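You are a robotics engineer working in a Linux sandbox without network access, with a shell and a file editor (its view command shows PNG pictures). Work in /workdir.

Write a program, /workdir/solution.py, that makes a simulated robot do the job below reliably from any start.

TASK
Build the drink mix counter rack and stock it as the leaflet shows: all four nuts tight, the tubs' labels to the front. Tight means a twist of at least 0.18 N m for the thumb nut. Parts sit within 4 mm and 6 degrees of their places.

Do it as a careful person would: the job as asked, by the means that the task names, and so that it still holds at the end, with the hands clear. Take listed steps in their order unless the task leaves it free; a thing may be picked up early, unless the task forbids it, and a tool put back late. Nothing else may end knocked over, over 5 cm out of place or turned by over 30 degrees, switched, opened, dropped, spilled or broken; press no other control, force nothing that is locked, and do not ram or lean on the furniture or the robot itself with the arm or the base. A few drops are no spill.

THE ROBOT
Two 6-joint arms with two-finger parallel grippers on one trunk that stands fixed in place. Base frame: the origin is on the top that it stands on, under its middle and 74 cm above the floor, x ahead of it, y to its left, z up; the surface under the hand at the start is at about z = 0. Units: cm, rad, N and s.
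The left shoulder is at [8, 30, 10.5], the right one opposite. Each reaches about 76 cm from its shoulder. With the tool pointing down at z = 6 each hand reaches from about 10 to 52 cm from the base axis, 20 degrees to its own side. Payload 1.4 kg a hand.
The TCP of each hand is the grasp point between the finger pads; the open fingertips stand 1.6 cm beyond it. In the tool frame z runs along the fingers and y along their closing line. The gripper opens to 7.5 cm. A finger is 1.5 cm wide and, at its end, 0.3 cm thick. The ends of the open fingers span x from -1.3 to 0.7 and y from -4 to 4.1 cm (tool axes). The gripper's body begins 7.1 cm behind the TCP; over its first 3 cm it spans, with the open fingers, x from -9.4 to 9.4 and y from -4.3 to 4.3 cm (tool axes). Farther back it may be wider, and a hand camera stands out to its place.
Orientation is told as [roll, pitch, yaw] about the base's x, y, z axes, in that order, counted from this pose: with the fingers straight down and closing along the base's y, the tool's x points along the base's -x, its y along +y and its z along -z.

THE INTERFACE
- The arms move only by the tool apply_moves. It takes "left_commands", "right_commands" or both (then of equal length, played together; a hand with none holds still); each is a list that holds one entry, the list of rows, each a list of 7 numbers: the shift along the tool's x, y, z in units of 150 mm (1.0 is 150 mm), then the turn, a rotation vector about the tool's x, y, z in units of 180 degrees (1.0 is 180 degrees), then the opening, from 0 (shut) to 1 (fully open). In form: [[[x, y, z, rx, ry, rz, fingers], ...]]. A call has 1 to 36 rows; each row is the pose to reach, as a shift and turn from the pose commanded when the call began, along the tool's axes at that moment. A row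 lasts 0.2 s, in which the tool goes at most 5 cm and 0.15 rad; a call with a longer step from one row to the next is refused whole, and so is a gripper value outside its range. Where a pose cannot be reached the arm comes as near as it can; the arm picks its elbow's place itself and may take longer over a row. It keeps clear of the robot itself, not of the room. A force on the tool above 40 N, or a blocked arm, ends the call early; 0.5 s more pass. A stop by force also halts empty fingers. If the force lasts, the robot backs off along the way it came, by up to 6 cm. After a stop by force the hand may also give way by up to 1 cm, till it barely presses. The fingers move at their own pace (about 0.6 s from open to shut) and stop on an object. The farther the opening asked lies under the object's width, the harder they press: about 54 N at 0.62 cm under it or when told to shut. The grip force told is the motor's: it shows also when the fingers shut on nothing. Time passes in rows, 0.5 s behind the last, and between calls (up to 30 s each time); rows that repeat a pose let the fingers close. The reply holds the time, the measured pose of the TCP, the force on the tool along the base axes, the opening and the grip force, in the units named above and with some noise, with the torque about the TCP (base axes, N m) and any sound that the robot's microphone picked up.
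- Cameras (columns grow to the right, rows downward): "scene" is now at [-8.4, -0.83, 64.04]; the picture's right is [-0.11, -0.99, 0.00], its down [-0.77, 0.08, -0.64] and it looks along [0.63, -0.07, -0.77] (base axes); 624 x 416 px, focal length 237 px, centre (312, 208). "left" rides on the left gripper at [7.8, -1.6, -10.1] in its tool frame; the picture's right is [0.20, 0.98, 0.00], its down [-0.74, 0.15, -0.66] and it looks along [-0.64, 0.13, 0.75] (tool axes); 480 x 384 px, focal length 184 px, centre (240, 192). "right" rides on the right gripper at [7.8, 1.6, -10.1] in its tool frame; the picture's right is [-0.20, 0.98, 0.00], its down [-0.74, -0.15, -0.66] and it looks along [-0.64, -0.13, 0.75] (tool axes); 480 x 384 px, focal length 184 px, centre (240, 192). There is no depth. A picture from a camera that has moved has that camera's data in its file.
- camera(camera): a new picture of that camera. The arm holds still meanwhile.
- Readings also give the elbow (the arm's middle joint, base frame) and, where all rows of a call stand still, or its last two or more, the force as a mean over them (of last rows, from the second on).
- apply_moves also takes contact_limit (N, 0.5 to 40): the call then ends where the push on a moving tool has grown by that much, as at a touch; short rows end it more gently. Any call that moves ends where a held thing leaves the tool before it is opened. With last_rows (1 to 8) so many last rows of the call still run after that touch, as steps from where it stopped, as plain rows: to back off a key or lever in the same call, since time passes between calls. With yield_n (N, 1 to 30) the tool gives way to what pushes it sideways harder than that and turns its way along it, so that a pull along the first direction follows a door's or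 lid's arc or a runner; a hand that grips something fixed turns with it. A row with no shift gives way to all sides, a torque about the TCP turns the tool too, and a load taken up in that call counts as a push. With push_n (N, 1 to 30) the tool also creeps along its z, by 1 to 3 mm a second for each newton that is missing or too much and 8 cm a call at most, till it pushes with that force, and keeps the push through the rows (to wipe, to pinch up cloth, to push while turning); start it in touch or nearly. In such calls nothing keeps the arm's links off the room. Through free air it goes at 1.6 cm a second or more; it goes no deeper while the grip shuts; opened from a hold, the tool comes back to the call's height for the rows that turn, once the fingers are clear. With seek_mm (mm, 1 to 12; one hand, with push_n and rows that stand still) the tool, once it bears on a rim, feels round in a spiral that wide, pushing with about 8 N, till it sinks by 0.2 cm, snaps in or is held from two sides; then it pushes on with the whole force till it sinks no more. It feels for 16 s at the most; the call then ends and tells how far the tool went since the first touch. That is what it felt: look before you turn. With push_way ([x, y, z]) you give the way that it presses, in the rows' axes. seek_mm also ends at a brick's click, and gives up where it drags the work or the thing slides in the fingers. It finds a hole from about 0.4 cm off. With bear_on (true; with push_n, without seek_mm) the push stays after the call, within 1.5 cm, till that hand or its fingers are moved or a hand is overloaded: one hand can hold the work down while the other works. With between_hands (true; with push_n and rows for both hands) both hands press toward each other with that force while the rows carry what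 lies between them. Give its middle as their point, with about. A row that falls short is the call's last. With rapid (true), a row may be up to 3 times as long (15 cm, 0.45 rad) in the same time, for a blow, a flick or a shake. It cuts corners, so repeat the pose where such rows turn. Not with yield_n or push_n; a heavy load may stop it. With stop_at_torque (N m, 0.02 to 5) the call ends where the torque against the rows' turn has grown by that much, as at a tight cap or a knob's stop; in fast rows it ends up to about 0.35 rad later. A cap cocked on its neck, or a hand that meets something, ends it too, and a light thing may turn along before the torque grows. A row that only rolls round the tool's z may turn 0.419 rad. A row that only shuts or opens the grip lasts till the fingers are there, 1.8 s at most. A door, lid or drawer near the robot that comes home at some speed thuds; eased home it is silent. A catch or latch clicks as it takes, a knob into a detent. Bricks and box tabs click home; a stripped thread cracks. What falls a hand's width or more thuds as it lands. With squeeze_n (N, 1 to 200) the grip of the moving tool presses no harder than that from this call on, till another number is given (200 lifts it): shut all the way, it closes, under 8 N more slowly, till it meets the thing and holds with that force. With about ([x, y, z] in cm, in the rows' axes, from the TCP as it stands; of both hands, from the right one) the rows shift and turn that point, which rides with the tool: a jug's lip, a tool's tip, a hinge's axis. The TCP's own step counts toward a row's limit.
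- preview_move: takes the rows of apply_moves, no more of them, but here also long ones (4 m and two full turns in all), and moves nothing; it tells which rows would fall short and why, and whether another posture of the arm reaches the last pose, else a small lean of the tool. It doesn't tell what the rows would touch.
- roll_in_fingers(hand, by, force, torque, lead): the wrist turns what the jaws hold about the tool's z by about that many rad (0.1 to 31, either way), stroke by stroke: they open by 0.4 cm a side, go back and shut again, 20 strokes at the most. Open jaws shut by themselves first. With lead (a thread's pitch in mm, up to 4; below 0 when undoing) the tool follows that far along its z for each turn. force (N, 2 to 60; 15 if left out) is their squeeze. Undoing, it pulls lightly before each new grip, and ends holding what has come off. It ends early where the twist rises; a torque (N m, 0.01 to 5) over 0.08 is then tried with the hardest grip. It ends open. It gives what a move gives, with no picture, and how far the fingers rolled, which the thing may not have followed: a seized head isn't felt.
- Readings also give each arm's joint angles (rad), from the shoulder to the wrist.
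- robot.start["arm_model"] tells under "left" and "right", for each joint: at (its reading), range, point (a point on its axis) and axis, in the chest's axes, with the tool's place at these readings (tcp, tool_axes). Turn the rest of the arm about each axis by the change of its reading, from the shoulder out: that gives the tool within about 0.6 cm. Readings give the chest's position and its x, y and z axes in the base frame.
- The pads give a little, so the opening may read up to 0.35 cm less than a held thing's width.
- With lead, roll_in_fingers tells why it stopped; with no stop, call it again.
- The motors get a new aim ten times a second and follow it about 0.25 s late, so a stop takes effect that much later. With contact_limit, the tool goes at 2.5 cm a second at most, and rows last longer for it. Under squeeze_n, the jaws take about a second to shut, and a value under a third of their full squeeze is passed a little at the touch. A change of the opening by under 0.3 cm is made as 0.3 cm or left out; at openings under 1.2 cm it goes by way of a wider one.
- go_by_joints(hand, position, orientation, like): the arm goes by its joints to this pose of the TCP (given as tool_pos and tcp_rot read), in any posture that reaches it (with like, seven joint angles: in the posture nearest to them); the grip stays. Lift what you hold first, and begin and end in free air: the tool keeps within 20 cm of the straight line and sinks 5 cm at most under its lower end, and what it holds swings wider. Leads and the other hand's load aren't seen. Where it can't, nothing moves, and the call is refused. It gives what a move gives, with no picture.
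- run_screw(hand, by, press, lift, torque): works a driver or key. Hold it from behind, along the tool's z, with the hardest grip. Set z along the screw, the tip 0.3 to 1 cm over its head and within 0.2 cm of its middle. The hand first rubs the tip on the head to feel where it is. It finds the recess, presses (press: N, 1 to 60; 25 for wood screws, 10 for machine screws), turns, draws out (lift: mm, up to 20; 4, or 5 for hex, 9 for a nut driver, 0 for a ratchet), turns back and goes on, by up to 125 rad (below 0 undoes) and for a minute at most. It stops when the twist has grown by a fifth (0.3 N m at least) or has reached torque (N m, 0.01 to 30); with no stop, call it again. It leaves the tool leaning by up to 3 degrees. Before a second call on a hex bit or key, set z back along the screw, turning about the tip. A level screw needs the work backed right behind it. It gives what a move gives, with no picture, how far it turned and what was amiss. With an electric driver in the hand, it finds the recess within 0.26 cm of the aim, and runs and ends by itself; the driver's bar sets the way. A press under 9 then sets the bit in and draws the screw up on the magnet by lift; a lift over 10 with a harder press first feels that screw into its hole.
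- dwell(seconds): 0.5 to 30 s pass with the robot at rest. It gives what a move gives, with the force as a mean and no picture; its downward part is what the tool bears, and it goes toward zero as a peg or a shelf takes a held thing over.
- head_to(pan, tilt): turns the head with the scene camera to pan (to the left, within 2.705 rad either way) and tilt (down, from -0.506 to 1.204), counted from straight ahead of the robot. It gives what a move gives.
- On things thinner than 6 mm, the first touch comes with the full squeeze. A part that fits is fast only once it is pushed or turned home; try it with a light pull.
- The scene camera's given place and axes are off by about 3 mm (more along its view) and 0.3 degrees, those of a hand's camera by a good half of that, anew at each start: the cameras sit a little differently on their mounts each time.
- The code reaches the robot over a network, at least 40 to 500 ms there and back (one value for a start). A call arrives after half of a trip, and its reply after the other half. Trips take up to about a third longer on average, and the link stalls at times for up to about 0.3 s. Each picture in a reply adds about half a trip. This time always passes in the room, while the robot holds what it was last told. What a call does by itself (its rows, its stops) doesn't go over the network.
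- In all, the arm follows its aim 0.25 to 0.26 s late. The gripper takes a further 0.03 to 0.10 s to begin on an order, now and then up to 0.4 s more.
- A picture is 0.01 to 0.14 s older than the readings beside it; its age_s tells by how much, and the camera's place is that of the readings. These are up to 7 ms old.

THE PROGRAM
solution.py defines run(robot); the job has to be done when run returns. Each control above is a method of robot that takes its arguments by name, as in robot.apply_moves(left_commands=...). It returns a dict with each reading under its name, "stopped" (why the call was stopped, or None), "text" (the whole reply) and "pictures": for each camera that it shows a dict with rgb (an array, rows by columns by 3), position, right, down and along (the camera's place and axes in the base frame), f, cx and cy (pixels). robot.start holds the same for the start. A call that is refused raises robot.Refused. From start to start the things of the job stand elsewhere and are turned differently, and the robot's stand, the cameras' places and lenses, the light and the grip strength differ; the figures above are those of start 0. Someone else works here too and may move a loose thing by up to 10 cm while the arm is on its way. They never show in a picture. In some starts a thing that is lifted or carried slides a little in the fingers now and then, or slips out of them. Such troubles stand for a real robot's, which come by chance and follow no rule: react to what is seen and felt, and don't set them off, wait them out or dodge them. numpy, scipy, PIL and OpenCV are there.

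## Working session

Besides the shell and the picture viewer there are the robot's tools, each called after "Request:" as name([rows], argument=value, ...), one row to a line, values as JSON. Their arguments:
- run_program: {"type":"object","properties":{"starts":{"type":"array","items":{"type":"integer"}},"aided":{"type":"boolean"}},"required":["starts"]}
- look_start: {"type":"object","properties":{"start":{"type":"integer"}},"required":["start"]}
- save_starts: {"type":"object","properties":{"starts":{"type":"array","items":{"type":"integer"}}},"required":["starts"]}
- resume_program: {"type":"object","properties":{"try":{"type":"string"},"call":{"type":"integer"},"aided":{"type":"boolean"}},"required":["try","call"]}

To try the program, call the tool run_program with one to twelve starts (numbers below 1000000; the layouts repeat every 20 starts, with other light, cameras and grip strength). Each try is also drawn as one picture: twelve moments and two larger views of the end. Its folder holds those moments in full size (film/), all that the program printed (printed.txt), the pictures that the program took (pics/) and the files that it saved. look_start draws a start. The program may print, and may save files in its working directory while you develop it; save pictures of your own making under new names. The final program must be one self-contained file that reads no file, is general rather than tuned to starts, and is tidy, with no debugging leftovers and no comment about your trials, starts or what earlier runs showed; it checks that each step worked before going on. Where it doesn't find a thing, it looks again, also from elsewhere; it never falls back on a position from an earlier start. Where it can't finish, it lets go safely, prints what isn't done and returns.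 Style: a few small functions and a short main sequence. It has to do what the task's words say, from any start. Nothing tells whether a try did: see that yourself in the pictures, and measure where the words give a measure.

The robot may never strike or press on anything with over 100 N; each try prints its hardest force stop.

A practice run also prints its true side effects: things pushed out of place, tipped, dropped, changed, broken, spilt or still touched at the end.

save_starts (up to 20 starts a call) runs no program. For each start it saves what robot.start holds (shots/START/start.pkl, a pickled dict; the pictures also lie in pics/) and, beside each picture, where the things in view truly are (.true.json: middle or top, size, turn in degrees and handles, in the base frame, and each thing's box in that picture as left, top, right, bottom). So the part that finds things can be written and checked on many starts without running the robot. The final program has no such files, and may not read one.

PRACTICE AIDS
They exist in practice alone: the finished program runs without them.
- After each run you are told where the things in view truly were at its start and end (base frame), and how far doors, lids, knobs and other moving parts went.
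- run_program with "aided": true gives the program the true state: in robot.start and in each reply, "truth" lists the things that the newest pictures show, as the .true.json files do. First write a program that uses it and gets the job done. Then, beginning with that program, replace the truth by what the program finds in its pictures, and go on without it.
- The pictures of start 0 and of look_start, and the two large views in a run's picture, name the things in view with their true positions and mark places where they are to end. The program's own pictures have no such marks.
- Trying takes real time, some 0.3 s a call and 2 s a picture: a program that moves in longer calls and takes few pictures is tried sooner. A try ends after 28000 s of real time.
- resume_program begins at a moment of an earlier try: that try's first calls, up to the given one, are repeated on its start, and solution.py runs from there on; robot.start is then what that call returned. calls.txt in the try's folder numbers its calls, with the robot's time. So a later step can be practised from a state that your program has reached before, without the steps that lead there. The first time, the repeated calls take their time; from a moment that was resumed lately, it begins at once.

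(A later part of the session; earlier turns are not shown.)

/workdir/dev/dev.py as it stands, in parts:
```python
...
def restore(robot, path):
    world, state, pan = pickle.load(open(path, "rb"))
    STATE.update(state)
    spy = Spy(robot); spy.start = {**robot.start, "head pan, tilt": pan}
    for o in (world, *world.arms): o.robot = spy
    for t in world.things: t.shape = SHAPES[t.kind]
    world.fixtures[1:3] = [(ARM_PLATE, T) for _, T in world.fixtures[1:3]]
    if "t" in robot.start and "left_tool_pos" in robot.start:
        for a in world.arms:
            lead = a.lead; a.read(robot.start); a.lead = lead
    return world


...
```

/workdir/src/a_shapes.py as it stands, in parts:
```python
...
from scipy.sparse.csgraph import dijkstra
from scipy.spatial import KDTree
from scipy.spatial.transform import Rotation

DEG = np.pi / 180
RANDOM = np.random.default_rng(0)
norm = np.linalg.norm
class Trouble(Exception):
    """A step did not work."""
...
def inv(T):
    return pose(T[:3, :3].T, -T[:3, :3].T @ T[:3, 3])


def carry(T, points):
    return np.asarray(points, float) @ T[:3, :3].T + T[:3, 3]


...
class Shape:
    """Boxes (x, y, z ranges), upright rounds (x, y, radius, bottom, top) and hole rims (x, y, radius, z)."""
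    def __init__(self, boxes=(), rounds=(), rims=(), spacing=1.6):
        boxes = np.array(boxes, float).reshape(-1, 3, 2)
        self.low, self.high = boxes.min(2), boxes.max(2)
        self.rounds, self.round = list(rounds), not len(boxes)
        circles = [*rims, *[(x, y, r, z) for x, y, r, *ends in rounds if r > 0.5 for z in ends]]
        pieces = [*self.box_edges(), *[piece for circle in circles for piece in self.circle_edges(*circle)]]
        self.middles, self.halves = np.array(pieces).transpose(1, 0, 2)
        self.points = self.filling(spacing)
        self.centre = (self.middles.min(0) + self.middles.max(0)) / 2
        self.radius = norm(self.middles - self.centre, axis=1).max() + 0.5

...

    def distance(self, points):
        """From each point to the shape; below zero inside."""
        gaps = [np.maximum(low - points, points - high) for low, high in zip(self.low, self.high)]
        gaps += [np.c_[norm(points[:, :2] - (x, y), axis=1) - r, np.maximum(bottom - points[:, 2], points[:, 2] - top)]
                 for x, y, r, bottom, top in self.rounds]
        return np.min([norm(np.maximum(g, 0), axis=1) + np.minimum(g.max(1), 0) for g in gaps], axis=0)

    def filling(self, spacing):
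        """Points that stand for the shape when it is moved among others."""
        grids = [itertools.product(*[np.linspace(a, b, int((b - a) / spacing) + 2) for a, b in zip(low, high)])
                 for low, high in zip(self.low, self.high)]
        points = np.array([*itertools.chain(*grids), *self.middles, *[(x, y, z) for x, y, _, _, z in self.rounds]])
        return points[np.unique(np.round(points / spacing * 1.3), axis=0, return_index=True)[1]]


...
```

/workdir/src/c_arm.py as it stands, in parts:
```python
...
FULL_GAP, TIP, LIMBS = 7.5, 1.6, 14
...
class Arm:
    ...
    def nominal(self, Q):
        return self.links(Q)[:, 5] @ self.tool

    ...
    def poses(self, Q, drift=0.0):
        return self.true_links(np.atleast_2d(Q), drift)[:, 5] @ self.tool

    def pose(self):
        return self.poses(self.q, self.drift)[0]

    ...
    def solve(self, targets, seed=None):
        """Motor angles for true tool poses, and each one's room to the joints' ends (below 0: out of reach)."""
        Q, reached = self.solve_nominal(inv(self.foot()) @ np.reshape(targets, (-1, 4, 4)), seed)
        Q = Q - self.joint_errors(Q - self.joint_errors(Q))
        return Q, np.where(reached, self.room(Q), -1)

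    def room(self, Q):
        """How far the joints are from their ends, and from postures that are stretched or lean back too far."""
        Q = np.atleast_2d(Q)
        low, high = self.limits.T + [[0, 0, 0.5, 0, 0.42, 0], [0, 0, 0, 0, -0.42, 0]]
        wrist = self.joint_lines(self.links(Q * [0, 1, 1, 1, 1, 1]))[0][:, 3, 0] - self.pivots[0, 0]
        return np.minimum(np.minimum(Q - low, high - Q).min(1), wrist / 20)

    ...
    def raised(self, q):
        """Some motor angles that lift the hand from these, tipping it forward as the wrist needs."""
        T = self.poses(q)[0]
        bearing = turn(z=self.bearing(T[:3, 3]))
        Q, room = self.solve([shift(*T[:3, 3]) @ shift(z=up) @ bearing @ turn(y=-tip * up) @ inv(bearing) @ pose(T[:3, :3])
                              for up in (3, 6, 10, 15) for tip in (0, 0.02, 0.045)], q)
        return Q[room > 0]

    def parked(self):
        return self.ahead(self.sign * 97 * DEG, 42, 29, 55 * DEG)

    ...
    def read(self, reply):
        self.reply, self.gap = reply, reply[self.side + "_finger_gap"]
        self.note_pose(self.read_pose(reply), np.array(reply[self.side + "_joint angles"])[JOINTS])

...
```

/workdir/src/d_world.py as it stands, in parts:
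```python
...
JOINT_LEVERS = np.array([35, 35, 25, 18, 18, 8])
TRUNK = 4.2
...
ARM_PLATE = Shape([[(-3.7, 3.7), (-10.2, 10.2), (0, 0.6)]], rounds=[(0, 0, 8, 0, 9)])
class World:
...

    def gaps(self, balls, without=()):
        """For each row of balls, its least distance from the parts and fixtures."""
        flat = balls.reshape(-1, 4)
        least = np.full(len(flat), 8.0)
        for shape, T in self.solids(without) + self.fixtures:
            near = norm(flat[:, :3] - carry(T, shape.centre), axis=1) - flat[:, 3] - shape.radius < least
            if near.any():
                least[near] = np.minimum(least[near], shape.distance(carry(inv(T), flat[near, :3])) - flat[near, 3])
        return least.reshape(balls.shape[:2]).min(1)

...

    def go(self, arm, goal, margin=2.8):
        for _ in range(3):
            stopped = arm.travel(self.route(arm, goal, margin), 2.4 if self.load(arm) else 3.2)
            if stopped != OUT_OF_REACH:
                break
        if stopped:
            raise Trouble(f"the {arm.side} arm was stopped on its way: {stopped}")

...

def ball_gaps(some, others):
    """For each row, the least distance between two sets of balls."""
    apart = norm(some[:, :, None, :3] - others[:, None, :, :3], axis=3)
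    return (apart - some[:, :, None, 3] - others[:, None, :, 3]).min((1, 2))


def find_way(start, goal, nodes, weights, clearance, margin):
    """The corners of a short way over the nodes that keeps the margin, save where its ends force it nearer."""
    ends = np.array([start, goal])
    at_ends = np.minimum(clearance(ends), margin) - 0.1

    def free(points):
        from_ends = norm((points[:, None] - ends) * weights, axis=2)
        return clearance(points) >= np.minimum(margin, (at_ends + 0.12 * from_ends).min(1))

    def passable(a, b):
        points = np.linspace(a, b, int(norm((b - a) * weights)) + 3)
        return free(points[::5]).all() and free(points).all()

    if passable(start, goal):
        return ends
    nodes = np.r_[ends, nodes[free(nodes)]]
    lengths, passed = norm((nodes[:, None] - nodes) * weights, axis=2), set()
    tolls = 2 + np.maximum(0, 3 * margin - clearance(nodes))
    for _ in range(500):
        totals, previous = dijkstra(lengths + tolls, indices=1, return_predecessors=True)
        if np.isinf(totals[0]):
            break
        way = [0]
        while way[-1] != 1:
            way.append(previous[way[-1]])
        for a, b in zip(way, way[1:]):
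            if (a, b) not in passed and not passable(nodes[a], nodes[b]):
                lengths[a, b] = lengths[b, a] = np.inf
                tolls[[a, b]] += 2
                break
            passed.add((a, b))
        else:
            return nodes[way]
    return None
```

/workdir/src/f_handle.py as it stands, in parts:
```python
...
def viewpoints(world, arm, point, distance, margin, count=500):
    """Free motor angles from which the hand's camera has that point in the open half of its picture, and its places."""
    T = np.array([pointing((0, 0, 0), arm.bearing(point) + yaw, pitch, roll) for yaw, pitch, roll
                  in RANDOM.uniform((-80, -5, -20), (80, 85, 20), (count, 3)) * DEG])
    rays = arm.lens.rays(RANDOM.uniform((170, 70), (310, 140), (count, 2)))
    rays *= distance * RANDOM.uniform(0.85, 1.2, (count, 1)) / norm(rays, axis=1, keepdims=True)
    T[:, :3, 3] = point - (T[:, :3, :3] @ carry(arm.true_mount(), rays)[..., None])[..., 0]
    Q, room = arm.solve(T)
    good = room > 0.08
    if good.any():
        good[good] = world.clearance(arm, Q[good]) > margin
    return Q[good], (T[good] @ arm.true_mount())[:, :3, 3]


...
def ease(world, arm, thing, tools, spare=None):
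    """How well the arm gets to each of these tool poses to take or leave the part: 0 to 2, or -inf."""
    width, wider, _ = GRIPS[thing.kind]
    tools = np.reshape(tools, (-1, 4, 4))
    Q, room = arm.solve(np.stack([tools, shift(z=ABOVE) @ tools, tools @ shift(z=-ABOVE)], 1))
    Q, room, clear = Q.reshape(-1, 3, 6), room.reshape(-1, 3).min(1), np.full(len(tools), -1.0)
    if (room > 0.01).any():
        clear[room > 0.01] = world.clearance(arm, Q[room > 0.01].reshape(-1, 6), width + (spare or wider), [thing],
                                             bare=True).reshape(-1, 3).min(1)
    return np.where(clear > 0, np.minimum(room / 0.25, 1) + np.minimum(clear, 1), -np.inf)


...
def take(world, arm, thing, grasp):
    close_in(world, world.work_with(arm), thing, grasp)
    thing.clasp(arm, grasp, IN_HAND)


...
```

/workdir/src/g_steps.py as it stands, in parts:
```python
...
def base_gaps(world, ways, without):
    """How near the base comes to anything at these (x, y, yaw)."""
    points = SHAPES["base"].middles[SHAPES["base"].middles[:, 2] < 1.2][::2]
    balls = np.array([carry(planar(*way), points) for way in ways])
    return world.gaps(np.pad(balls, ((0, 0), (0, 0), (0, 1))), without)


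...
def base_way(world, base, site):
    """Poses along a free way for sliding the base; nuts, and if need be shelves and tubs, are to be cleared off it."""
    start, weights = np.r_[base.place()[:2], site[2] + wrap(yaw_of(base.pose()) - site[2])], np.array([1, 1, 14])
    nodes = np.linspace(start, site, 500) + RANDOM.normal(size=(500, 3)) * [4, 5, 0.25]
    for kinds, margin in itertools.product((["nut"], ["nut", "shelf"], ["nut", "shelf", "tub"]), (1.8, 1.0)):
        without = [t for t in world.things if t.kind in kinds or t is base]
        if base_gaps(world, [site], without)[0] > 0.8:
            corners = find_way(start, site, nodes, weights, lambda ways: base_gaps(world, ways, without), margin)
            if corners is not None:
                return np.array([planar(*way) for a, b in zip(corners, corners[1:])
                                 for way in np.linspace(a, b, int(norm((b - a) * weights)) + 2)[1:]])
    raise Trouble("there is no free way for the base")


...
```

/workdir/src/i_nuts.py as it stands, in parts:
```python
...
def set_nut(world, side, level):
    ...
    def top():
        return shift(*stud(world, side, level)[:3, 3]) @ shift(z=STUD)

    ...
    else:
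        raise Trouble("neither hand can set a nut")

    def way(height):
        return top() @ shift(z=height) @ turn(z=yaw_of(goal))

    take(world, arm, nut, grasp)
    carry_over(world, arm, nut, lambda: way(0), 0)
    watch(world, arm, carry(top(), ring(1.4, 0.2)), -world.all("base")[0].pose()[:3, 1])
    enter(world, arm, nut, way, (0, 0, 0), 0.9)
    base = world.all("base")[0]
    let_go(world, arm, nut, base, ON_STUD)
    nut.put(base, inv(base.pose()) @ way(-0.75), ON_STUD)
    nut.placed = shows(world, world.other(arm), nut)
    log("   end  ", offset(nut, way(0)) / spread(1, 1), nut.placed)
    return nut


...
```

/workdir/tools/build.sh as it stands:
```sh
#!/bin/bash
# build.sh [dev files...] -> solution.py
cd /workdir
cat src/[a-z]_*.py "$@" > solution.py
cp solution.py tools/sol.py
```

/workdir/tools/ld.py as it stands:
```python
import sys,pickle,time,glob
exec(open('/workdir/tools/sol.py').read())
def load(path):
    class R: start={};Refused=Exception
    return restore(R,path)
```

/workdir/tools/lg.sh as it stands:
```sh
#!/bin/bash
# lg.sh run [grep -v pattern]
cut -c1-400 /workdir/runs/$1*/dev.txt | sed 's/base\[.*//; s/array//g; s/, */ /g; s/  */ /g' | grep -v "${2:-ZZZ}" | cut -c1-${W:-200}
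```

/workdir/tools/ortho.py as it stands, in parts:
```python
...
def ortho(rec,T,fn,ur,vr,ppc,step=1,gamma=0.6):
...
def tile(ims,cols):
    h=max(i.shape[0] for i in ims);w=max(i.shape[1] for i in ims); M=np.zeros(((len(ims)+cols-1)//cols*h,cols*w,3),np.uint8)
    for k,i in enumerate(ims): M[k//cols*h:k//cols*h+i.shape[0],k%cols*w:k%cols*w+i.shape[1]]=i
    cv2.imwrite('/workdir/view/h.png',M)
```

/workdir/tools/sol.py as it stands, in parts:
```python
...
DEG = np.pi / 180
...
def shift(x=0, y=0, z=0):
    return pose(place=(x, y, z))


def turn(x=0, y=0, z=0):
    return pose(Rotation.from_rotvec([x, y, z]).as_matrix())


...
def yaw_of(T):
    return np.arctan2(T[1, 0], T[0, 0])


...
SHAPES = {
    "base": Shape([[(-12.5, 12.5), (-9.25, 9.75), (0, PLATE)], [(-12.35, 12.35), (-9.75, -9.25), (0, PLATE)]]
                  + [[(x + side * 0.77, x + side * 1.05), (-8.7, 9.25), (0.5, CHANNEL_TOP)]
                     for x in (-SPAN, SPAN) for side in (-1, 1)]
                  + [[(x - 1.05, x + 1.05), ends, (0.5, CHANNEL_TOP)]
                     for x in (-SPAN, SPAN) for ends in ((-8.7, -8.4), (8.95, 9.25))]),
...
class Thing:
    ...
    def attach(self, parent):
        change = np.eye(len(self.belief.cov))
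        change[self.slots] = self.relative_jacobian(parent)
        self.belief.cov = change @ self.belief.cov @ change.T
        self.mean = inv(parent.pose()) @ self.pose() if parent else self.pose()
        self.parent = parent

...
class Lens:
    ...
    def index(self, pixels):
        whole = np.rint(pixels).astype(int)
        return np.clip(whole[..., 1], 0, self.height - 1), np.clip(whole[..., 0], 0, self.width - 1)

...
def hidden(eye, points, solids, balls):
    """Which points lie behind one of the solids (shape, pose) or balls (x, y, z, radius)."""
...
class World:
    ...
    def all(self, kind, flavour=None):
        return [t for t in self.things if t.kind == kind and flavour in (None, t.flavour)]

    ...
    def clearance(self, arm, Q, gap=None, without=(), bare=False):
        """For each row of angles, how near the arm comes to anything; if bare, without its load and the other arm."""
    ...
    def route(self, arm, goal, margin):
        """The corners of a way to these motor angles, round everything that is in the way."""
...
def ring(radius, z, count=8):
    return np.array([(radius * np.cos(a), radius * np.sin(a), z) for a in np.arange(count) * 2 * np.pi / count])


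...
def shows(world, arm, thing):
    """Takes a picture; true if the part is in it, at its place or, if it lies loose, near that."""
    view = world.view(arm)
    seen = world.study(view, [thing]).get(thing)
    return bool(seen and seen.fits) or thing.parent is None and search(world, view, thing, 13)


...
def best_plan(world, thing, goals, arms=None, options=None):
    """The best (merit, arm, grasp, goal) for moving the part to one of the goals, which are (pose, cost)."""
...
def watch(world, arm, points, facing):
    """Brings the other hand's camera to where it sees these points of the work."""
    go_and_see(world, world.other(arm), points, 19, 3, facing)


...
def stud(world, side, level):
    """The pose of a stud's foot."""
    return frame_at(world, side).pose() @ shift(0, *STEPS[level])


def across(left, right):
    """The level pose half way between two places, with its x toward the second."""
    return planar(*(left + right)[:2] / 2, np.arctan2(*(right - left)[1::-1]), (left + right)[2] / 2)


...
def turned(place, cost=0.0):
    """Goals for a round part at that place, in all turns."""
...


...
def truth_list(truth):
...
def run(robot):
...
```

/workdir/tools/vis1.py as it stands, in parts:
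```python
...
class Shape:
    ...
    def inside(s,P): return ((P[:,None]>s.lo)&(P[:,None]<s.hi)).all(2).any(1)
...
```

```bash
cd /workdir && cat > tools/t20.py <<'EOF'
exec(open('/workdir/tools/ld.py').read())
import cProfile,pstats
w=load(glob.glob('/workdir/runs/021_start100/state_frame-1.pkl')[0])
home=across(*[stud(w, side, 'lower')[:3, 3] for side in (-1, 1)])
def job():
    for a in w.arms: a.q=a.solve(a.parked())[0][0]
    shelf=w.all('shelf')[0]
    t=time.time()
    m,arm,g,goal=best_plan(w,shelf,[(home@turn(z=a),0) for a in (0,np.pi)]); print('plan',time.time()-t)
    arm.q=arm.solve(shelf.pose()@g)[0][0]; arm.gap=5.5; shelf.attach(arm); arm.q=arm.solve(shift(z=2.5)@arm.pose())[0][0]
    for k in range(3):
        t=time.time(); c=w.route(arm,arm.solve(shift(z=4)@goal@g)[0][0],2.8); print('route',time.time()-t,len(c))
    Q=np.linspace(arm.q,c[-1],30)
    for n in (1,6,30):
        t=time.time()
        for _ in range(20): w.clearance(arm,Q[:n])
        print(n,(time.time()-t)/20)
    t=time.time(); best_plan(w,w.all('nut')[0],turned([15,9,6]));print('nutplan',time.time()-t)
cProfile.run('job()','/tmp/prof'); pstats.Stats('/tmp/prof').sort_stats('cumtime').print_stats(14)
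EOF
python tools/t20.py 2>&1 | cut -c1-130 | grep -v "^$"
```

```text
plan 0.026227712631225586
route 27.803117990493774 3
Traceback (most recent call last):
  File "/workdir/tools/t20.py", line 19, in <module>
    cProfile.run('job()','/tmp/prof'); pstats.Stats('/tmp/prof').sort_stats('cumtime').print_stats(14)
    ~~~~~~~~~~~~^^^^^^^^^^^^^^^^^^^^^
  File "<string>", line 1, in <module>
  File "/workdir/tools/t20.py", line 12, in job
    t=time.time(); c=w.route(arm,arm.solve(shift(z=4)@goal@g)[0][0],2.8); print('route',time.time()-t,len(c))
                     ~~~~~~~^^^^^^^^^^^^^^^^^^^^^^^^^^^^^^^^^^^^^^^^^^^^
  File "<string>", line 1009, in route
Trouble: the right arm finds no free way
```

```bash
cd /workdir && sed -i 's/for k in range(3):/for k in range(1):/' tools/t20.py && python tools/t20.py 2>&1 | cut -c1-130 | grep -v "^$"
```

```text
plan 0.02443099021911621
route 26.630486488342285 3
1 0.0025521516799926758
6 0.0053440451622009276
30 0.022444558143615723
nutplan 0.6454238891601562
Thu Dec 24 16:17:29 2026    /tmp/prof
         8115053 function calls (8088735 primitive calls) in 27.917 seconds
   Ordered by: cumulative time
   List reduced from 287 to 14 due to restriction <14>
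   ncalls  tottime  percall  cumtime  percall filename:lineno(function)
        1    0.000    0.000   27.917   27.917 {built-in method builtins.exec}
        1    0.000    0.000   27.917   27.917 <string>:1(<module>)
        1    0.000    0.000   27.917   27.917 /workdir/tools/t20.py:5(job)
        1    0.001    0.001   26.629   26.629 <string>:998(route)
        4    0.281    0.070   26.605    6.651 <string>:1046(find_way)
     2699    0.225    0.000   25.998    0.010 <string>:979(clearance)
     2633    0.008    0.000   24.892    0.009 <string>:1006(<lambda>)
     2625    0.040    0.000   24.635    0.009 <string>:1051(free)
     2209    0.026    0.000   23.007    0.010 <string>:1055(passable)
     2699    2.692    0.001   14.157    0.005 <string>:969(gaps)
   481078   10.448    0.000   10.448    0.000 {method 'reduce' of 'numpy.ufunc' objects}
    24722    1.981    0.000    7.714    0.000 <string>:165(distance)
     8085    2.854    0.000    6.837    0.001 <string>:1040(ball_gaps)
```

```bash
cd /workdir && python - <<'EOF'
import re
s=open('src/a_shapes.py').read()
i=s.index('    def distance(self, points):'); j=s.index('    def filling(')
s=s[:i]+'''    def distance(self, points):
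        """From each point to the shape; below zero inside."""
        def combined(a, b):
            return np.sqrt(np.maximum(a, 0) ** 2 + np.maximum(b, 0) ** 2) + np.minimum(np.maximum(a, b), 0)

        x, y, z = abs(np.float32(points.T)[:, None] - self.blocks[:3]) - self.blocks[3:6]
        return combined(combined(x, y) - self.blocks[6], z).min(0)

'''+s[j:]
s=s.replace('''        circles = [*rims,''','''        blocks = [(*(low + high) / 2, *(high - low) / 2, 0) for low, high in zip(self.low, self.high)]
        blocks += [(x, y, (bottom + top) / 2, 0, 0, (top - bottom) / 2, r) for x, y, r, bottom, top in rounds]
        self.blocks = np.float32(blocks).T[..., None].copy()
        circles = [*rims,''')
s=s.replace("from scipy.spatial import KDTree\n","from scipy.spatial import KDTree\nfrom scipy.spatial.distance import cdist\n")
open('src/a_shapes.py','w').write(s)

s=open('src/d_world.py').read()
i=s.index('    def gaps(self'); j=s.index('    def go(self')
s=s[:i]+'''    def gaps(self, balls, without=(), cap=8.0):
        """For each row of balls, its least distance from the parts and fixtures, up to the cap."""
        solids, flat = self.solids(without) + self.fixtures, balls.reshape(-1, 4)
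        least = np.full(len(flat), cap)
        apart = cdist([carry(T, shape.centre) for shape, T in solids], flat[:, :3]) - flat[:, 3]
        for (shape, T), distances in zip(solids, apart):
            near = np.flatnonzero(distances < cap + shape.radius)
            if len(near):
                least[near] = np.minimum(least[near], shape.distance(carry(inv(T), flat[near, :3])) - flat[near, 3])
        return least.reshape(balls.shape[:2]).min(1)

    def clearance(self, arm, Q, gap=None, without=(), bare=False, cap=8.0):
        """For each row of angles, how near the arm comes to anything; if bare, without its load and the other arm."""
        load, other = self.load(arm), self.other(arm)
        whole = arm.balls(Q, arm.gap if gap is None else gap)
        balls, T = whole[:, 3:], arm.poses(Q)
        as_read = balls[..., :2] + (arm.nominal(Q) - T)[:, None, :2, 3]
        least = np.minimum((np.hypot(*as_read.T) - balls.T[3]).min(0) - TRUNK,
                           ball_gaps(whole[:, LIMBS - 3::2], whole[:, :5]) - 1.8)
        if load and not bare:
            points = np.concatenate([carry(t.mean, t.shape.points) for t in load])
            points = np.pad(points @ T[:, :3, :3].transpose(0, 2, 1) + T[:, None, :3, 3], ((0, 0), (0, 0), (0, 1)))
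            balls, least = np.concatenate([balls, points], 1), np.minimum(least, ball_gaps(points, whole[:, :7]))
        if not bare:
            others = other.balls(other.q, other.gap)
            others = np.concatenate([others[:, :LIMBS], others[:, LIMBS::2]], 1)
            least = np.minimum(least, ball_gaps(np.concatenate([balls[:, :LIMBS], balls[:, LIMBS::3]], 1), others) - 1.5)
        least = np.minimum(least, (balls[..., 2] - balls[..., 3]).min(1) + 0.1)
        return np.minimum(least, self.gaps(balls, [*without, *load], cap))

    def route(self, arm, goal, margin):
        """The corners of a way to these motor angles, round everything that is in the way."""
        def clearance(Q):
            return np.minimum(self.clearance(arm, Q, cap=margin), 60 * arm.room(Q) + margin)

        def samples():
            scatter = RANDOM.normal((0, -0.1, 0, -0.05, 0, 0), (0.35, 0.35, 0.35, 0.4, 0.3, 0.6), (3000, 6))
            nodes = between_rows(arm.q, goal, RANDOM.random(3000)) + scatter * RANDOM.uniform(0.3, 1.5, (3000, 1))
            nodes = np.concatenate([arm.raised(arm.q), arm.raised(goal), nodes])
            T = arm.nominal(nodes)
            return nodes[(arm.room(nodes) > 0.02) & (T[:, 2, 3] < 48) & (T[:, 2, 2] < 0)]

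        corners = WayFinder(arm.q, goal, JOINT_LEVERS, clearance, margin).find(samples)
        if corners is None:
            raise Trouble(f"the {arm.side} arm finds no free way")
        return corners[1:]

'''+s[j:]
i=s.index('def ball_gaps(')
s=s[:i]+'''def ball_gaps(some, others):
    """For each row, the least distance between two sets of balls."""
    a, b = np.float32(some[..., :3]), np.float32(others[..., :3]).transpose(0, 2, 1)
    squares = (a * a).sum(2, keepdims=True) + (b * b).sum(1, keepdims=True) - 2 * a @ b
    return ((np.sqrt(abs(squares)) - np.float32(others[:, None, :, 3])).min(2) - some[..., 3]).min(1)


def between_rows(start, end, parts):
    return start + np.outer(parts, end - start)


class WayFinder:
    """Grows a tree of straight ways from either end till the two meet, asking for less room the longer it takes."""
    STEP, BATCH, ROUNDS = 1.5, 30, 36

    def __init__(self, start, goal, weights, clearance, margin):
        self.ends, self.weights, self.clearance, self.margin = np.array([start, goal]), weights, clearance, margin
        self.at_ends = np.minimum(clearance(self.ends), margin) - 0.1

    def lengths(self, some, others):
        return cdist(some * self.weights, others * self.weights) + 1e-6

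    def safety(self, points):
        """1 where the margin is kept, or as much of it as a near end allows; less where it is not."""
        gaps = self.clearance(points)
        gained = (gaps[:, None] - self.at_ends) / (0.12 * self.lengths(points, self.ends))
        return np.minimum(1, np.maximum(gaps / self.margin, gained.max(1)))

    def safety_along(self, a, b):
        return self.safety(np.linspace(a, b, int(norm((b - a) * self.weights) / self.STEP) + 3)[1:])

    def grow(self, tree, targets, least, steps):
        """Lengthens the ways of the tree that end nearest to the targets, toward them. Returns the new ways."""
        stems = [tree[k] for k in self.lengths(targets, np.array([way[-1] for way in tree])).argmin(1)]
        points, going = np.array([way[-1] for way in stems]), np.arange(len(targets))
        for _ in range(steps):
            rest = targets[going] - points[going]
            length = norm(rest * self.weights, axis=1) + 1e-9
            ahead = points[going] + rest * np.minimum(1, self.STEP / length)[:, None]
            safe = self.safety(ahead) >= least
            points[going[safe]] = ahead[safe]
            going = going[safe & (length > self.STEP)]
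            if not len(going):
                break
        ways = [[*stem, point] if (point != stem[-1]).any() else stem for stem, point in zip(stems, points)]
        tree += ways
        return ways

    def shorten(self, way, least):
        """Leaves out corners where that makes the way shorter and no less safe."""
        way = np.array(way)
        costs = self.lengths(way, way) + 6
        for a, b in itertools.combinations(range(len(way)), 2):
            safety = self.safety_along(way[a], way[b])
            costs[a, b] = costs[b, a] = costs[a, b] + 15 * (1 - safety).sum() + 500 * (safety.min() < 0.9 * least)
        previous, kept = dijkstra(costs, indices=len(way) - 1, return_predecessors=True)[1], [0]
        while kept[-1] != len(way) - 1:
            kept.append(previous[kept[-1]])
        return way[kept]

    def find(self, samples):
        """The corners of a way, or None. samples() gives the points that the trees grow toward."""
        if self.safety_along(*self.ends).min() == 1:
            return self.ends
        trees, samples = [[[end]] for end in self.ends], samples()
        for k, side in itertools.product(range(self.ROUNDS), (0, 1)):
            least = max(0.3, 1 - k / 24)
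            targets = samples.take(range(k * self.BATCH, (k + 1) * self.BATCH), 0, mode="wrap")
            grown = self.grow(trees[side], targets, least, 14)
            met = self.grow(trees[1 - side], np.array([way[-1] for way in grown]), least, 200)
            ways = [a + b[-2::-1] for a, b in zip(grown, met) if np.allclose(a[-1], b[-1])]
            if ways:
                way = min(ways, key=lambda way: norm(np.diff(way, axis=0) * self.weights, axis=1).sum())
                return self.shorten(way[::1 - 2 * side], least)
        return None
'''
open('src/d_world.py','w').write(s)
s=open('src/g_steps.py').read()
s=s.replace("corners = find_way(start, site, nodes, weights, lambda ways: base_gaps(world, ways, without), margin)",
 "corners = WayFinder(start, site, weights, lambda ways: base_gaps(world, ways, without), 1.8).find(lambda: nodes)")
s=s.replace('''    for kinds, margin in itertools.product((["nut"], ["nut", "shelf"], ["nut", "shelf", "tub"]), (1.8, 1.0)):''','''    for kinds in (["nut"], ["nut", "shelf"], ["nut", "shelf", "tub"]):''')
s=s.replace("nodes = np.linspace(start, site, 500) + RANDOM.normal(size=(500, 3)) * [4, 5, 0.25]","nodes = between_rows(start, site, RANDOM.random(1000)) + RANDOM.normal(size=(1000, 3)) * [4, 5, 0.25]")
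open('src/g_steps.py','w').write(s)
s=open('src/f_handle.py').read()
s=s.replace("""                                             bare=True).reshape(-1, 3).min(1)""","""                                             bare=True, cap=1.0).reshape(-1, 3).min(1)""")
s=s.replace("good[good] = world.clearance(arm, Q[good]) > margin","good[good] = world.clearance(arm, Q[good], cap=margin) >= margin")
open('src/f_handle.py','w').write(s)
s=open('dev/dev.py').read()
s=s.replace("""    world.fixtures[1:3] = [(ARM_PLATE, T) for _, T in world.fixtures[1:3]]
""","""    world.fixtures = [(Shape(np.stack([s.low, s.high], 2), s.rounds, spacing=20), T) for s, T in world.fixtures]
    world.fixtures[1:3] = [(ARM_PLATE, T) for _, T in world.fixtures[1:3]]
""")
open('dev/dev.py','w').write(s)
EOF
tools/build.sh dev/dev.py dev/x5.py; sed -i 's/for k in range(1):/for k in range(5):/; s/print(.route.,time.time()-t,len(c))/P=np.concatenate([np.linspace(a,b,20) for a,b in zip([arm.q,*c],c)]); print("route",round(time.time()-t,1),len(c),w.clearance(arm,P)[::4],arm.poses(c)[:,:3,3].round().tolist())/' tools/t20.py; python tools/t20.py 2>&1 | cut -c1-230 | grep -v "^$"
```

```text
plan 0.018205881118774414
route 0.5 4 [2.29 4.33 3.44 3.28 3.9  7.89 8.   8.   3.97 5.14 8.   7.02 7.04 5.35 4.04 2.25 1.85 1.84 1.67 1.49] [[37.0, -39.0, 27.0], [24.0, -2.0, 35.0], [13.0, -1.0, 12.0], [15.0, -5.0, 11.0]]
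route 0.5 5 [2.29 4.   3.76 3.22 3.42 4.06 3.53 2.6  2.97 3.19 3.88 2.91 3.51 3.88 4.83 5.88 6.3  6.4  5.22 3.74 2.41 2.93 3.44 2.11 1.49] [[34.0, -22.0, 14.0], [35.0, -6.0, 23.0], [24.0, -0.0, 29.0], [12.0, -3.0, 18.0], [15.0, -5
route 0.3 5 [2.29 4.21 5.71 6.34 7.22 8.   7.37 8.   8.   8.   8.   8.   5.21 4.01 4.2  7.72 7.42 5.06 2.59 2.22 2.41 2.21 1.96 1.8  1.54] [[31.0, -38.0, 19.0], [35.0, -25.0, 37.0], [25.0, -5.0, 32.0], [13.0, -3.0, 12.0], [15.0, -
route 0.4 4 [2.29 3.61 4.55 4.73 4.93 4.08 4.71 5.58 4.96 5.97 8.   8.   5.07 7.03 6.41 2.55 3.41 3.87 4.18 1.79] [[27.0, -26.0, 9.0], [40.0, -21.0, 31.0], [12.0, 8.0, 30.0], [15.0, -5.0, 11.0]]
route 0.3 5 [2.29 3.94 5.12 5.62 4.61 3.71 7.24 4.98 2.81 3.19 3.34 4.46 5.54 4.48 3.47 2.75 6.24 5.99 7.18 7.56 2.57 3.6  4.2  4.49 2.09] [[27.0, -28.0, 11.0], [38.0, -7.0, 18.0], [46.0, -9.0, 23.0], [11.0, 5.0, 35.0], [15.0, -5.
1 0.0018433809280395507
6 0.001976633071899414
30 0.005030310153961182
nutplan 0.2619638442993164
Thu Dec 24 16:19:23 2026    /tmp/prof
         1259779 function calls (1252932 primitive calls) in 2.521 seconds
   Ordered by: cumulative time
   List reduced from 355 to 14 due to restriction <14>
   ncalls  tottime  percall  cumtime  percall filename:lineno(function)
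        1    0.000    0.000    2.521    2.521 {built-in method builtins.exec}
        1    0.000    0.000    2.521    2.521 <string>:1(<module>)
        1    0.001    0.001    2.521    2.521 /workdir/tools/t20.py:5(job)
      724    0.073    0.000    2.128    0.003 <string>:985(clearance)
        5    0.000    0.000    1.975    0.395 <string>:1004(route)
        5    0.002    0.000    1.963    0.393 <string>:1110(find)
      648    0.006    0.000    1.821    0.003 <string>:1072(safety)
      653    0.004    0.000    1.816    0.003 <string>:1006(clearance)
       84    0.017    0.000    1.325    0.016 <string>:1081(grow)
      724    0.192    0.000    0.831    0.001 <string>:974(gaps)
     1442    0.097    0.000    0.586    0.000 <string>:755(balls)
      142    0.001    0.000    0.533    0.004 <string>:1078(safety_along)
     2186    0.011    0.000    0.515    0.000 <string>:665(true_links)
        5    0.002    0.000    0.508    0.102 <string>:1098(shorten)
```

```bash
cd /workdir && python - <<'EOF'
s=open('src/i_nuts.py').read()
s=s.replace("""    watch(world, arm, carry(top(), ring(1.4, 0.2)), -world.all("base")[0].pose()[:3, 1])
""","")
s=s.replace("nut.placed = shows(world, world.other(arm), nut)","nut.placed = shows(world, arm, nut)")
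open('src/i_nuts.py','w').write(s)
EOF
tools/build.sh dev/dev.py dev/x5.py
```

```text
(no output)
```

Request:
resume_program(try="021_start100", call=210, aided=true)

```text
start 100: the program ran to its end; ended at 1065 s after 312 calls; force stops 0; side effects: cr shelf0 is still touched; cr nut00 is still touched; cr shelf1 is still touched; picture: runs/036_start100/film.png
truly, at the start (base frame, cm): counter rack base middle [30.5, -19.2, 1.3], turned -87.0 degrees; side frame middle [42.7, 11.4, 10.7], turned -98.0 degrees; side frame middle [42.0, 6.2, 10.7], turned -98.0 degrees; header sign middle [43.4, 16.5, 4.6], turned -8.0 degrees; small shelf middle [33.6, -38.0, 0.9], turned 0.0 degrees; orange drink mix tub middle [45.5, -4.6, 3.1], turned -54.0 degrees; orange drink mix tub middle [49.0, -29.0, 3.1], turned -50.0 degrees; orange drink mix tub middle [50.5, -36.5, 3.1], turned -105.0 degrees; small shelf middle [31.1, -46.7, 0.9], turned 4.0 degrees; lemon drink mix tub middle [48.9, -13.2, 3.1], turned -133.0 degrees; lemon drink mix tub middle [49.7, -20.4, 3.1], turned -77.0 degrees; lemon drink mix tub middle [49.5, -49.1, 3.1], turned 76.0 degrees; thumb nut middle [17.5, 16.0, 0.8], turned -64.0 degrees; thumb nut middle [26.5, 8.9, 0.8], turned -77.0 degrees; thumb nut middle [18.0, 2.3, 0.8], turned -60.0 degrees; thumb nut middle [28.7, -2.2, 0.8], turned -77.0 degrees
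truly, at the end (base frame, cm): counter rack base middle [21.5, -1.2, 1.3], turned -99.0 degrees; side frame middle [23.7, 10.1, 10.9], turned -99.0 degrees; side frame middle [20.2, -11.2, 10.7], turned -99.0 degrees; header sign middle [43.5, 16.5, 4.6], turned -8.0 degrees; small shelf middle [17.3, -0.2, 6.6], turned 81.0 degrees; orange drink mix tub middle [45.5, -4.6, 3.1], turned -54.0 degrees; orange drink mix tub middle [49.0, -29.0, 3.1], turned -50.0 degrees; orange drink mix tub middle [50.5, -36.5, 3.1], turned -105.0 degrees; small shelf middle [24.6, -0.9, 12.3], turned 81.0 degrees; lemon drink mix tub middle [48.9, -13.2, 3.1], turned -133.0 degrees; lemon drink mix tub middle [49.7, -20.4, 3.1], turned -77.0 degrees; lemon drink mix tub middle [49.5, -49.1, 3.1], turned 76.0 degrees; thumb nut middle [18.8, 10.4, 6.1], turned -142.0 degrees; thumb nut middle [24.3, 25.8, 0.8], turned -78.0 degrees; thumb nut middle [7.8, -47.9, 0.8], turned -78.0 degrees; frame holder middle [42.8, 11.4, 1.3], turned -98.0 degrees
checkpoint shelves 327 610.9
checkpoint nut 355 665.6
Traceback (most recent call last):
  File "solution.py", line 2071, in run
    r = arm.follow(arm.line(nut_tool(foot(), low, 0.45), 1, 0.13), False, stop_at_torque=0.3)
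                   ~~~~~~~~^^^^^^^^^^^^^^^^^^^^^^^^^^^^^^^^^^^^^^
  File "solution.py", line 860, in line
    return self.along([between(here, target, k / count) for k in range(1, count + 1)])
           ~~~~~~~~~~^^^^^^^^^^^^^^^^^^^^^^^^^^^^^^^^^^^^^^^^^^^^^^^^^^^^^^^^^^^^^^^^^
  File "solution.py", line 852, in along
    raise Trouble(f"the {self.side} hand cannot reach that far")
<run_path>.Trouble: the left hand cannot reach that far
checkpoint fail 522 1065.3
```

```bash
cd /workdir; W=150 tools/lg.sh 036 "hover" | sed -n '/CHECKPOINT shelves/,$p' | grep -v " o[0-9]* "
```

```text
[327 611s] CHECKPOINT shelves
[327 611s] set_nut -1 lower
[327 611s] plan 3.309331553523023 left 0.0
[329 626s] close_in left nut@[17.35 16.03 0.05]
[340 645s] carry_over left nut@[17.34 16.03 0.05] 0
[344 654s] enter left nut@[15.46 8.93 8.9 ]
[352 662s] down [-0.03 0.02 -0.79] [-0.01 0.04 -0.79 0.03 -0.08 0.64]
[352 662s] let_go left nut@[15.44 9. 5.58] base@[19.74 -1.78 0.04]
[355 666s] end [-0.01 0. -0.79 -0.19 0.03 0. ] True
[355 666s] CHECKPOINT nut
[355 666s] range left -185.6980963585651 -90.6980963585651
[363 680s] stroke 0 2.41 None off [0.02 0.03 0.01] yaw 360.51537518875523 [0.3 -3.5 2.9] [0.08 0.0 0.07]
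[366 685s] height 0.5033397313748459 True [([15.6 9.0 6.3] -115.0 0)]
[368 691s] stroke 1 2.38 None off [-0.03 0.09 0.02] yaw 360.57893829033424 [-1.1 -2.2 1.6] [0.02 0.12 0.08]
[373 703s] stroke 2 2.43 None off [-0.02 0.04 0.03] yaw 360.4073328690269 [0.0 -3.3 3.3] [0.06 0.11 0.02]
[378 715s] stroke 3 2.41 None off [-0.07 0.08 0.22] yaw 360.29720458102315 [-1.0 -1.2 3.9] [0.04 0.08 0.03]
[381 721s] height 0.4302879652555388 True [([15.6 9.0 6.2] -29.0 0)]
[383 727s] stroke 4 2.41 None off [-0.19 0.11 0.03] yaw 360.4972226074297 [-1.6 -1.1 2.4] [0.04 0.09 0.07]
[387 738s] stroke 5 2.41 None off [-0.12 0.13 0.11] yaw 360.44805965547147 [-1.4 -2.4 3.5] [0.06 0.07 0.08]
[391 749s] stroke 6 2.43 None off [ 0.01 0.07 -0.05] yaw 360.53674918916494 [0.1 -2.6 2.2] [0.04 0.08 0.05]
[394 754s] height 0.3746706134216534 True [([15.6 9.0 6.2] 61.0 0)]
[396 760s] stroke 7 2.41 None off [ 0.02 0.1 -0.03] yaw 360.3308393654103 [-0.6 -2.2 2.3] [0.08 0.1 0.05]
[400 771s] stroke 8 2.41 None off [0.05 0.04 0.02] yaw 360.70428237874245 [0.3 -3.2 2.4] [0.07 0.09 0.05]
[404 783s] stroke 9 2.41 None off [-0.12 0.11 -0.02] yaw 360.5840118999177 [0.3 -1.8 1.0] [0.06 0.01 0.08]
[407 788s] height 0.33432373650804814 True [([15.6 9.0 6.1] 151.0 0)]
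[409 795s] stroke 10 2.41 None off [ 0.05 0.02 -0.02] yaw 360.56270413338297 [-0.1 -1.9 1.0] [-0.07 0.05 0.06]
[413 806s] stroke 11 2.41 None off [-0.09 0.09 -0. ] yaw 360.4468022017093 [-0.1 0.0 1.5] [0.05 0.03 0.03]
[417 817s] stroke 12 2.41 None off [-0.15 0.08 0.02] yaw 360.33102519059173 [-0.7 -1.0 -0.1] [-0.02 -0.09 0.05]
[420 823s] height 0.28547340848659475 True [([15.6 9.0 6.0] -120.0 0)]
[422 829s] stroke 13 2.41 None off [-0.09 0.07 0.03] yaw 360.56230119051736 [0.2 -1.2 1.6] [0.06 0.11 0.05]
[426 840s] stroke 14 2.43 None off [-0.01 0.09 -0.04] yaw 360.1922817540203 [-1.6 1.1 2.0] [-0.04 -0.05 0.11]
[432 853s] stroke 15 2.41 None off [ 0.02 0.05 -0.06] yaw 360.52367525067115 [-0.2 -2.2 0.4] [-0.04 0.08 0.04]
[435 858s] height 0.2060634864924319 True [([15.6 9.0 5.9] -29.0 0)]
[437 864s] stroke 16 2.41 None off [-0.15 0.1 -0.06] yaw 360.6263289466865 [-1.3 -3.0 0.6] [0.03 0.05 0.07]
[441 875s] stroke 17 2.41 None off [-0.1 0.13 0.05] yaw 360.72523551265283 [-1.6 -2.3 3.4] [0.1 0.11 0.05]
[445 886s] stroke 18 2.45 None off [0.16 0.01 0.01] yaw 360.5221609707483 [-0.6 -0.4 1.7] [0.04 0.01 0.08]
[448 892s] height 0.13862774100278263 True [([15.6 8.9 5.9] 61.0 0)]
[450 898s] stroke 19 2.41 None off [ 0.09 0.02 -0.05] yaw 360.9075136526428 [-1.1 -2.8 -1.2] [-0.09 -0.08 0.07]
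[454 909s] stroke 20 2.41 None off [-0.13 0.11 -0.02] yaw 360.50533998304013 [-1.1 -2.3 0.7] [0.0 0.0 0.04]
[458 920s] stroke 21 2.41 None off [0.02 0.02 0.05] yaw 360.52081319998103 [1.2 -2.3 3.4] [0.01 0.05 0.06]
[461 926s] height 0.00527592123766174 True [([15.6 9.0 5.8] 151.0 0)]
[463 932s] stroke 22 2.41 None off [0.04 0.12 0.04] yaw 360.4331112175733 [-2.5 -2.1 2.1] [0.04 0.04 0.08]
[467 943s] stroke 23 2.41 None off [-0.09 0.07 -0.02] yaw 360.9099528012154 [-2.0 -0.7 2.2] [-0.03 0.0 0.14]
[470 948s] height -0.09085967019887387 True [([15.6 9.0 5.7] -28.0 0)]
[472 956s] stroke 24 2.39 None off [ 0.05 0.04 -0.09] yaw 360.8513161550775 [-2.0 0.7 3.4] [-0.04 0.0 0.04]
[475 962s] height -0.09981929152182067 True [([15.6 9.0 5.7] -38.0 0)]
[477 970s] CALL apply_moves {'stop_at_torque': 0.3} stopped in row 14 (left hand): the held thing left the tool; the commanded pose is now the measure
[477 970s] TEXT stopped in row 14 (left hand): the held thing left the tool; the commanded pose is now the measured one
[477 970s] stroke 25 2.5 stopped in row 14 (left hand): the held thing left the tool; the commanded pose is now the measured one off [-1.95 -0.23 -0.2
[480 975s] height -0.0999512174112539 False [([15.6 9.2 5.8] -70.0 3)]
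[486 991s] CALL apply_moves {'stop_at_torque': 0.3} stopped in row 11 (left hand): the torque grew by the amount asked; the commanded pose is now the 
[486 991s] TEXT stopped in row 11 (left hand): the torque grew by the amount asked; the commanded pose is now the measured one
[486 991s] stroke 26 1.69 stopped in row 11 (left hand): the torque grew by the amount asked; the commanded pose is now the measured one off [ 1.14 0.
[489 995s] height -0.0999512174112539 False [([18.6 10.1 5.7] -75.0 0)]
[492 1002s] CALL apply_moves {'stop_at_torque': 0.3} stopped in row 11 (left hand): the held thing left the tool; the commanded pose is now the measur
[492 1002s] TEXT stopped in row 11 (left hand): the held thing left the tool; the commanded pose is now the measured one
[492 1002s] stroke 27 0.31 stopped in row 11 (left hand): the held thing left the tool; the commanded pose is now the measured one off [0.55 0.54 0.27
[495 1006s] height -0.0999512174112539 False [([18.6 10.2 5.7] -74.0 0)]
[499 1017s] CALL apply_moves {'stop_at_torque': 0.3} stopped in row 13 (left hand): the held thing left the tool; the commanded pose is now the measur
[499 1017s] TEXT stopped in row 13 (left hand): the held thing left the tool; the commanded pose is now the measured one
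[499 1017s] stroke 28 0.32 stopped in row 13 (left hand): the held thing left the tool; the commanded pose is now the measured one off [ 1.17 -0.33 0.
[502 1021s] height -0.0999512174112539 False [([18.6 10.2 5.7] -73.0 0)]
[505 1030s] stroke 29 0.0 None off [-0.07 0.78 -0.34] yaw 360.78083668684275 [-0.4 -0.5 0.9] [-0.01 0.0 0.03]
[508 1035s] height -0.0999512174112539 False [([18.6 10.1 5.7] -73.0 0)]
[514 1047s] stroke 30 0.0 None off [ 4.79 -0.87 -0.08] yaw 358.61598415529664 [-10.0 1.9 8.0] [0.07 0.21 0.01]
[517 1058s] height -0.10699409246245628 False [([18.7 10.4 5.7] -134.0 4)]
[522 1065s] CHECKPOINT fail
```

```bash
cd /workdir && python - <<'EOF'
import re,os,glob
d=glob.glob('runs/036*')[0]
last=None
for l in open(d+'/dev.txt'):
    m=re.match(r'\[(\d+) (\d+)s\]\s+o(\d+) ',l)
    if m and int(m[3])%4==0:
        t=os.path.getmtime(f'{d}/o{int(m[3]):03d}.jpg')
        if last: print(m[3],'calls',int(m[1])-last[0],'sim',int(m[2])-last[1],'real',round(t-last[2]), end=' | ')
        last=(int(m[1]),int(m[2]),t)
EOF
echo; grep -E "^\[(36[0-9]) " runs/036*/moves.txt | cut -c1-200
```

```text
72 calls 14 sim 33 real 35 | 76 calls 10 sim 10 real 14 | 80 calls 11 sim 10 real 14 | 84 calls 8 sim 8 real 12 | 88 calls 7 sim 8 real 10 | 92 calls 17 sim 47 real 39 | 96 calls 10 sim 19 real 21 | 100 calls 10 sim 9 real 11 | 104 calls 11 sim 10 real 13 | 108 calls 12 sim 33 real 26 | 112 calls 13 sim 20 real 19 | 116 calls 20 sim 29 real 25 | 120 calls 54 sim 138 real 111 | 124 calls 50 sim 125 real 120 | 128 calls 25 sim 58 real 68 | 
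[360 672s] l n1 at[15.5   9.06  8.82] tilt0.2 cmd-meas[ 0.13  0.06 -0.27] dq[-0.2  0.4  0.3 -0.4  0.2  0.2] F[-0.3, 0.0, 0.9] T[-0.01, 0.01, -0.01] gap3.22 
[361 674s] l n5 at[15.36  8.98  7.4 ] tilt0.4 cmd-meas[-0.05  0.07 -0.41] dq[ 0.2  0.6  0.4 -0.3  0.1  0.1] F[-0.5, -0.3, 0.4] T[0.03, -0.02, -0.01] gap3.22 
[362 676s] l n1 at[15.39  8.98  7.33] tilt0.3 cmd-meas[-0.08  0.07 -0.34] dq[ 0.1  0.6  0.3 -0.1  0.  -0. ] F[-0.5, 2.0, 2.4] T[-0.05, -0.01, -0.01] gap2.41 15 
[363 680s] l n13 at[15.48  9.03  7.32] tilt0.3 cmd-meas[ 0.06  0.22 -0.19] dq[-0.2 -0.   0.5 -0.1  0.3 -0.7] F[0.3, -3.5, 2.9] T[0.08, 0.0, 0.07] gap2.39 0.3 
[364 681s] l n1 at[15.43  9.14  7.19] tilt0.1 cmd-meas[ 0.11  0.1  -0.06] dq[-0.3  0.   0.2  0.   0.2 -0.4] F[-0.9, -2.2, 0.4] T[0.03, -0.06, 0.03] gap3.29 200 
[365 685s] l n13 at[15.3   8.94  7.33] tilt0.3 cmd-meas[ 0.12  0.   -0.04] dq[-0.3  0.2 -0.1  0.  -0.1  0.1] F[0.6, -0.7, 0.2] T[0.0, 0.02, -0.05] gap3.29 
[367 687s] l n1 at[15.34  8.91  7.33] tilt0.3 cmd-meas[-0.   -0.04 -0.04] dq[-0.1  0.4 -0.3  0.3 -0.3  0.2] F[-0.3, -0.4, -0.8] T[0.02, -0.04, -0.03] gap2.38 15 
[368 691s] l n13 at[15.43  9.09  7.33] tilt0.3 cmd-meas[ 0.18  0.18 -0.19] dq[-0.4  0.1  0.4 -0.2  0.4 -0.7] F[-1.1, -2.2, 1.6] T[0.02, 0.12, 0.08] gap2.38 0.3 
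[369 692s] l n1 at[15.49  9.07  7.37] tilt0.4 cmd-meas[ 0.12  0.2  -0.23] dq[-0.2  0.2  0.4 -0.1  0.1 -0.2] F[0.6, -0.9, 0.4] T[-0.02, 0.04, 0.02] gap3.37 200 
```

```bash
cd /workdir
for r in runs/*; do n=$(ls $r/r[0-9]*.pkl 2>/dev/null | wc -l); [ $n -gt 0 ] && echo $r $n; done; cat tools/ortho.py; grep -l unwrap tools/*.py; ls shots | head -30 | tr '\n' ' '
```

```text
runs/024_start100 2
runs/026_start100 11
runs/027_start101 54
runs/027_start103 54
# ortho(rec, T, plane axes) : rectified view with cm grid
exec(open('/workdir/tools/ld.py').read())
def ortho(rec,T,fn,ur,vr,ppc,step=1,gamma=0.6):
    u=np.arange(ur[0],ur[1],1/ppc); v=np.arange(vr[1],vr[0],-1/ppc); U,V=np.meshgrid(u,v)
    P=carry(inv(rec['cam'])@T,np.stack(np.broadcast_arrays(*fn(U,V)),-1))
    px=(P[...,:2]/P[...,2:]*rec['f']+rec['c']).astype(np.float32)
    im=cv2.remap(np.uint8(255*(rec['rgb'][:,:,::-1]/255.)**gamma),px,None,cv2.INTER_CUBIC)
    ov=im.copy()
    for a in np.arange(np.ceil(ur[0]/step)*step,ur[1],step):
        x=int(round((a-ur[0])*ppc)); cv2.line(ov,(x,0),(x,im.shape[0]),(0,255,255),1); cv2.putText(im,f'{a:g}',(x+1,10),0,0.35,(0,0,255),1)
    for b in np.arange(np.ceil(vr[0]/step)*step,vr[1],step):
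        y=int(round((vr[1]-b)*ppc)); cv2.line(ov,(0,y),(im.shape[1],y),(0,255,255),1); cv2.putText(im,f'{b:g}',(0,y-1),0,0.35,(0,0,255),1)
    return cv2.addWeighted(im,0.75,ov,0.25,0)
def rec(run,n): return pickle.load(open(f'/workdir/runs/{run}/r{n:03d}.pkl','rb'))
def tile(ims,cols):
    h=max(i.shape[0] for i in ims);w=max(i.shape[1] for i in ims); M=np.zeros(((len(ims)+cols-1)//cols*h,cols*w,3),np.uint8)
    for k,i in enumerate(ims): M[k//cols*h:k//cols*h+i.shape[0],k%cols*w:k%cols*w+i.shape[1]]=i
    cv2.imwrite('/workdir/view/h.png',M)
0 1 10 11 12 13 14 15 16 17 18 19 2 3 4 5 6 7 8 9 
```

```bash
cd /workdir && cat > tools/t21.py <<'EOF'
exec(open('/workdir/tools/ortho.py').read())
import os
def tubs_in(path):
    r=pickle.load(open(path,'rb'))
    TL=[e for e in truth_list(r['truth'] or []) if e[0]=='tub']
    solids=[(SHAPES[k],T) for k,f,T,p in r['things']]
    for k,f,T,p in r['things']:
        if k!='tub' or not TL: continue
        e=min(TL,key=lambda e:norm(e[2][:3,3]-T[:3,3]))
        if norm(e[2][:3,3]-T[:3,3])>0.6: continue
        yield r,f,shift(*T[:3,3])@turn(z=yaw_of(e[2])),solids
A=np.arange(-180,180,2.)*DEG; Z=np.arange(4.4,0,-0.1)
G=np.stack(np.broadcast_arrays(2.02*np.sin(A),-2.02*np.cos(A),Z[:,None]),-1)
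def unwrap(r,T,solids):
    P=carry(T,G); eye=r['cam'][:3,3]; C=carry(inv(r['cam']),P)
    px=(C[...,:2]/C[...,2:]*r['f']+r['c']).astype(np.float32)
    im=cv2.remap(r['rgb'],px,None,cv2.INTER_CUBIC)
    n=(G*[1,1,0]/2.02)@T[:3,:3].T; ray=eye-P; d=norm(ray,axis=2); cos=(n*ray).sum(2)/d
    ok=(cos>0.2)&(cv2.remap(np.uint8(r['free']),px,None,cv2.INTER_NEAREST)>0)&(C[...,2]>3)
    if ok.any(): ok[ok]=~hidden(eye,(P+0.15*n)[ok],solids,np.zeros((0,4)))
    return im,ok,d.mean(),cos
if __name__=='__main__':
    items=[]
    for p in sorted(glob.glob('/workdir/runs/027*/r*.pkl')):
        for r,f,T,s in tubs_in(p):
            im,ok,d,cos=unwrap(r,T,s)
            if ok.mean()>0.2: items.append((d,f,im,ok,cos,p))
    print(len(items),np.percentile([i[0] for i in items],[0,10,30,50,80]))
    out=[]
    for fl in('lemon','orange'):
        for run in('101','103'):
            sel=[i for i in items if i[1]==fl and run in i[5] and i[0]<36]
            w=np.array([i[3]*i[4]**2/i[0]**4 for i in sel])[...,None]
            out.append(np.uint8((np.array([i[2] for i in sel])*w).sum(0)/(w.sum(0)+1e-12)))
    items.sort(key=lambda i:i[0])
    out+=[i[2]*i[3][...,None] for i in items[:32:4]]
    tile([cv2.resize(np.uint8(255*(o[:,:,::-1]/255.)**.7),None,fx=2,fy=3,interpolation=cv2.INTER_CUBIC) for o in out],3)
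EOF
python tools/t21.py
```

```text
21 [15.58 19.49 28.24 31.4  35.33]Traceback (most recent call last):
  File "/workdir/tools/t21.py", line 37, in <module>
    tile([cv2.resize(np.uint8(255*(o[:,:,::-1]/255.)**.7),None,fx=2,fy=3,interpolation=cv2.INTER_CUBIC) for o in out],3)
                                   ~^^^^^^^^^^
IndexError: too many indices for array: array is 1-dimensional, but 3 were indexed
```

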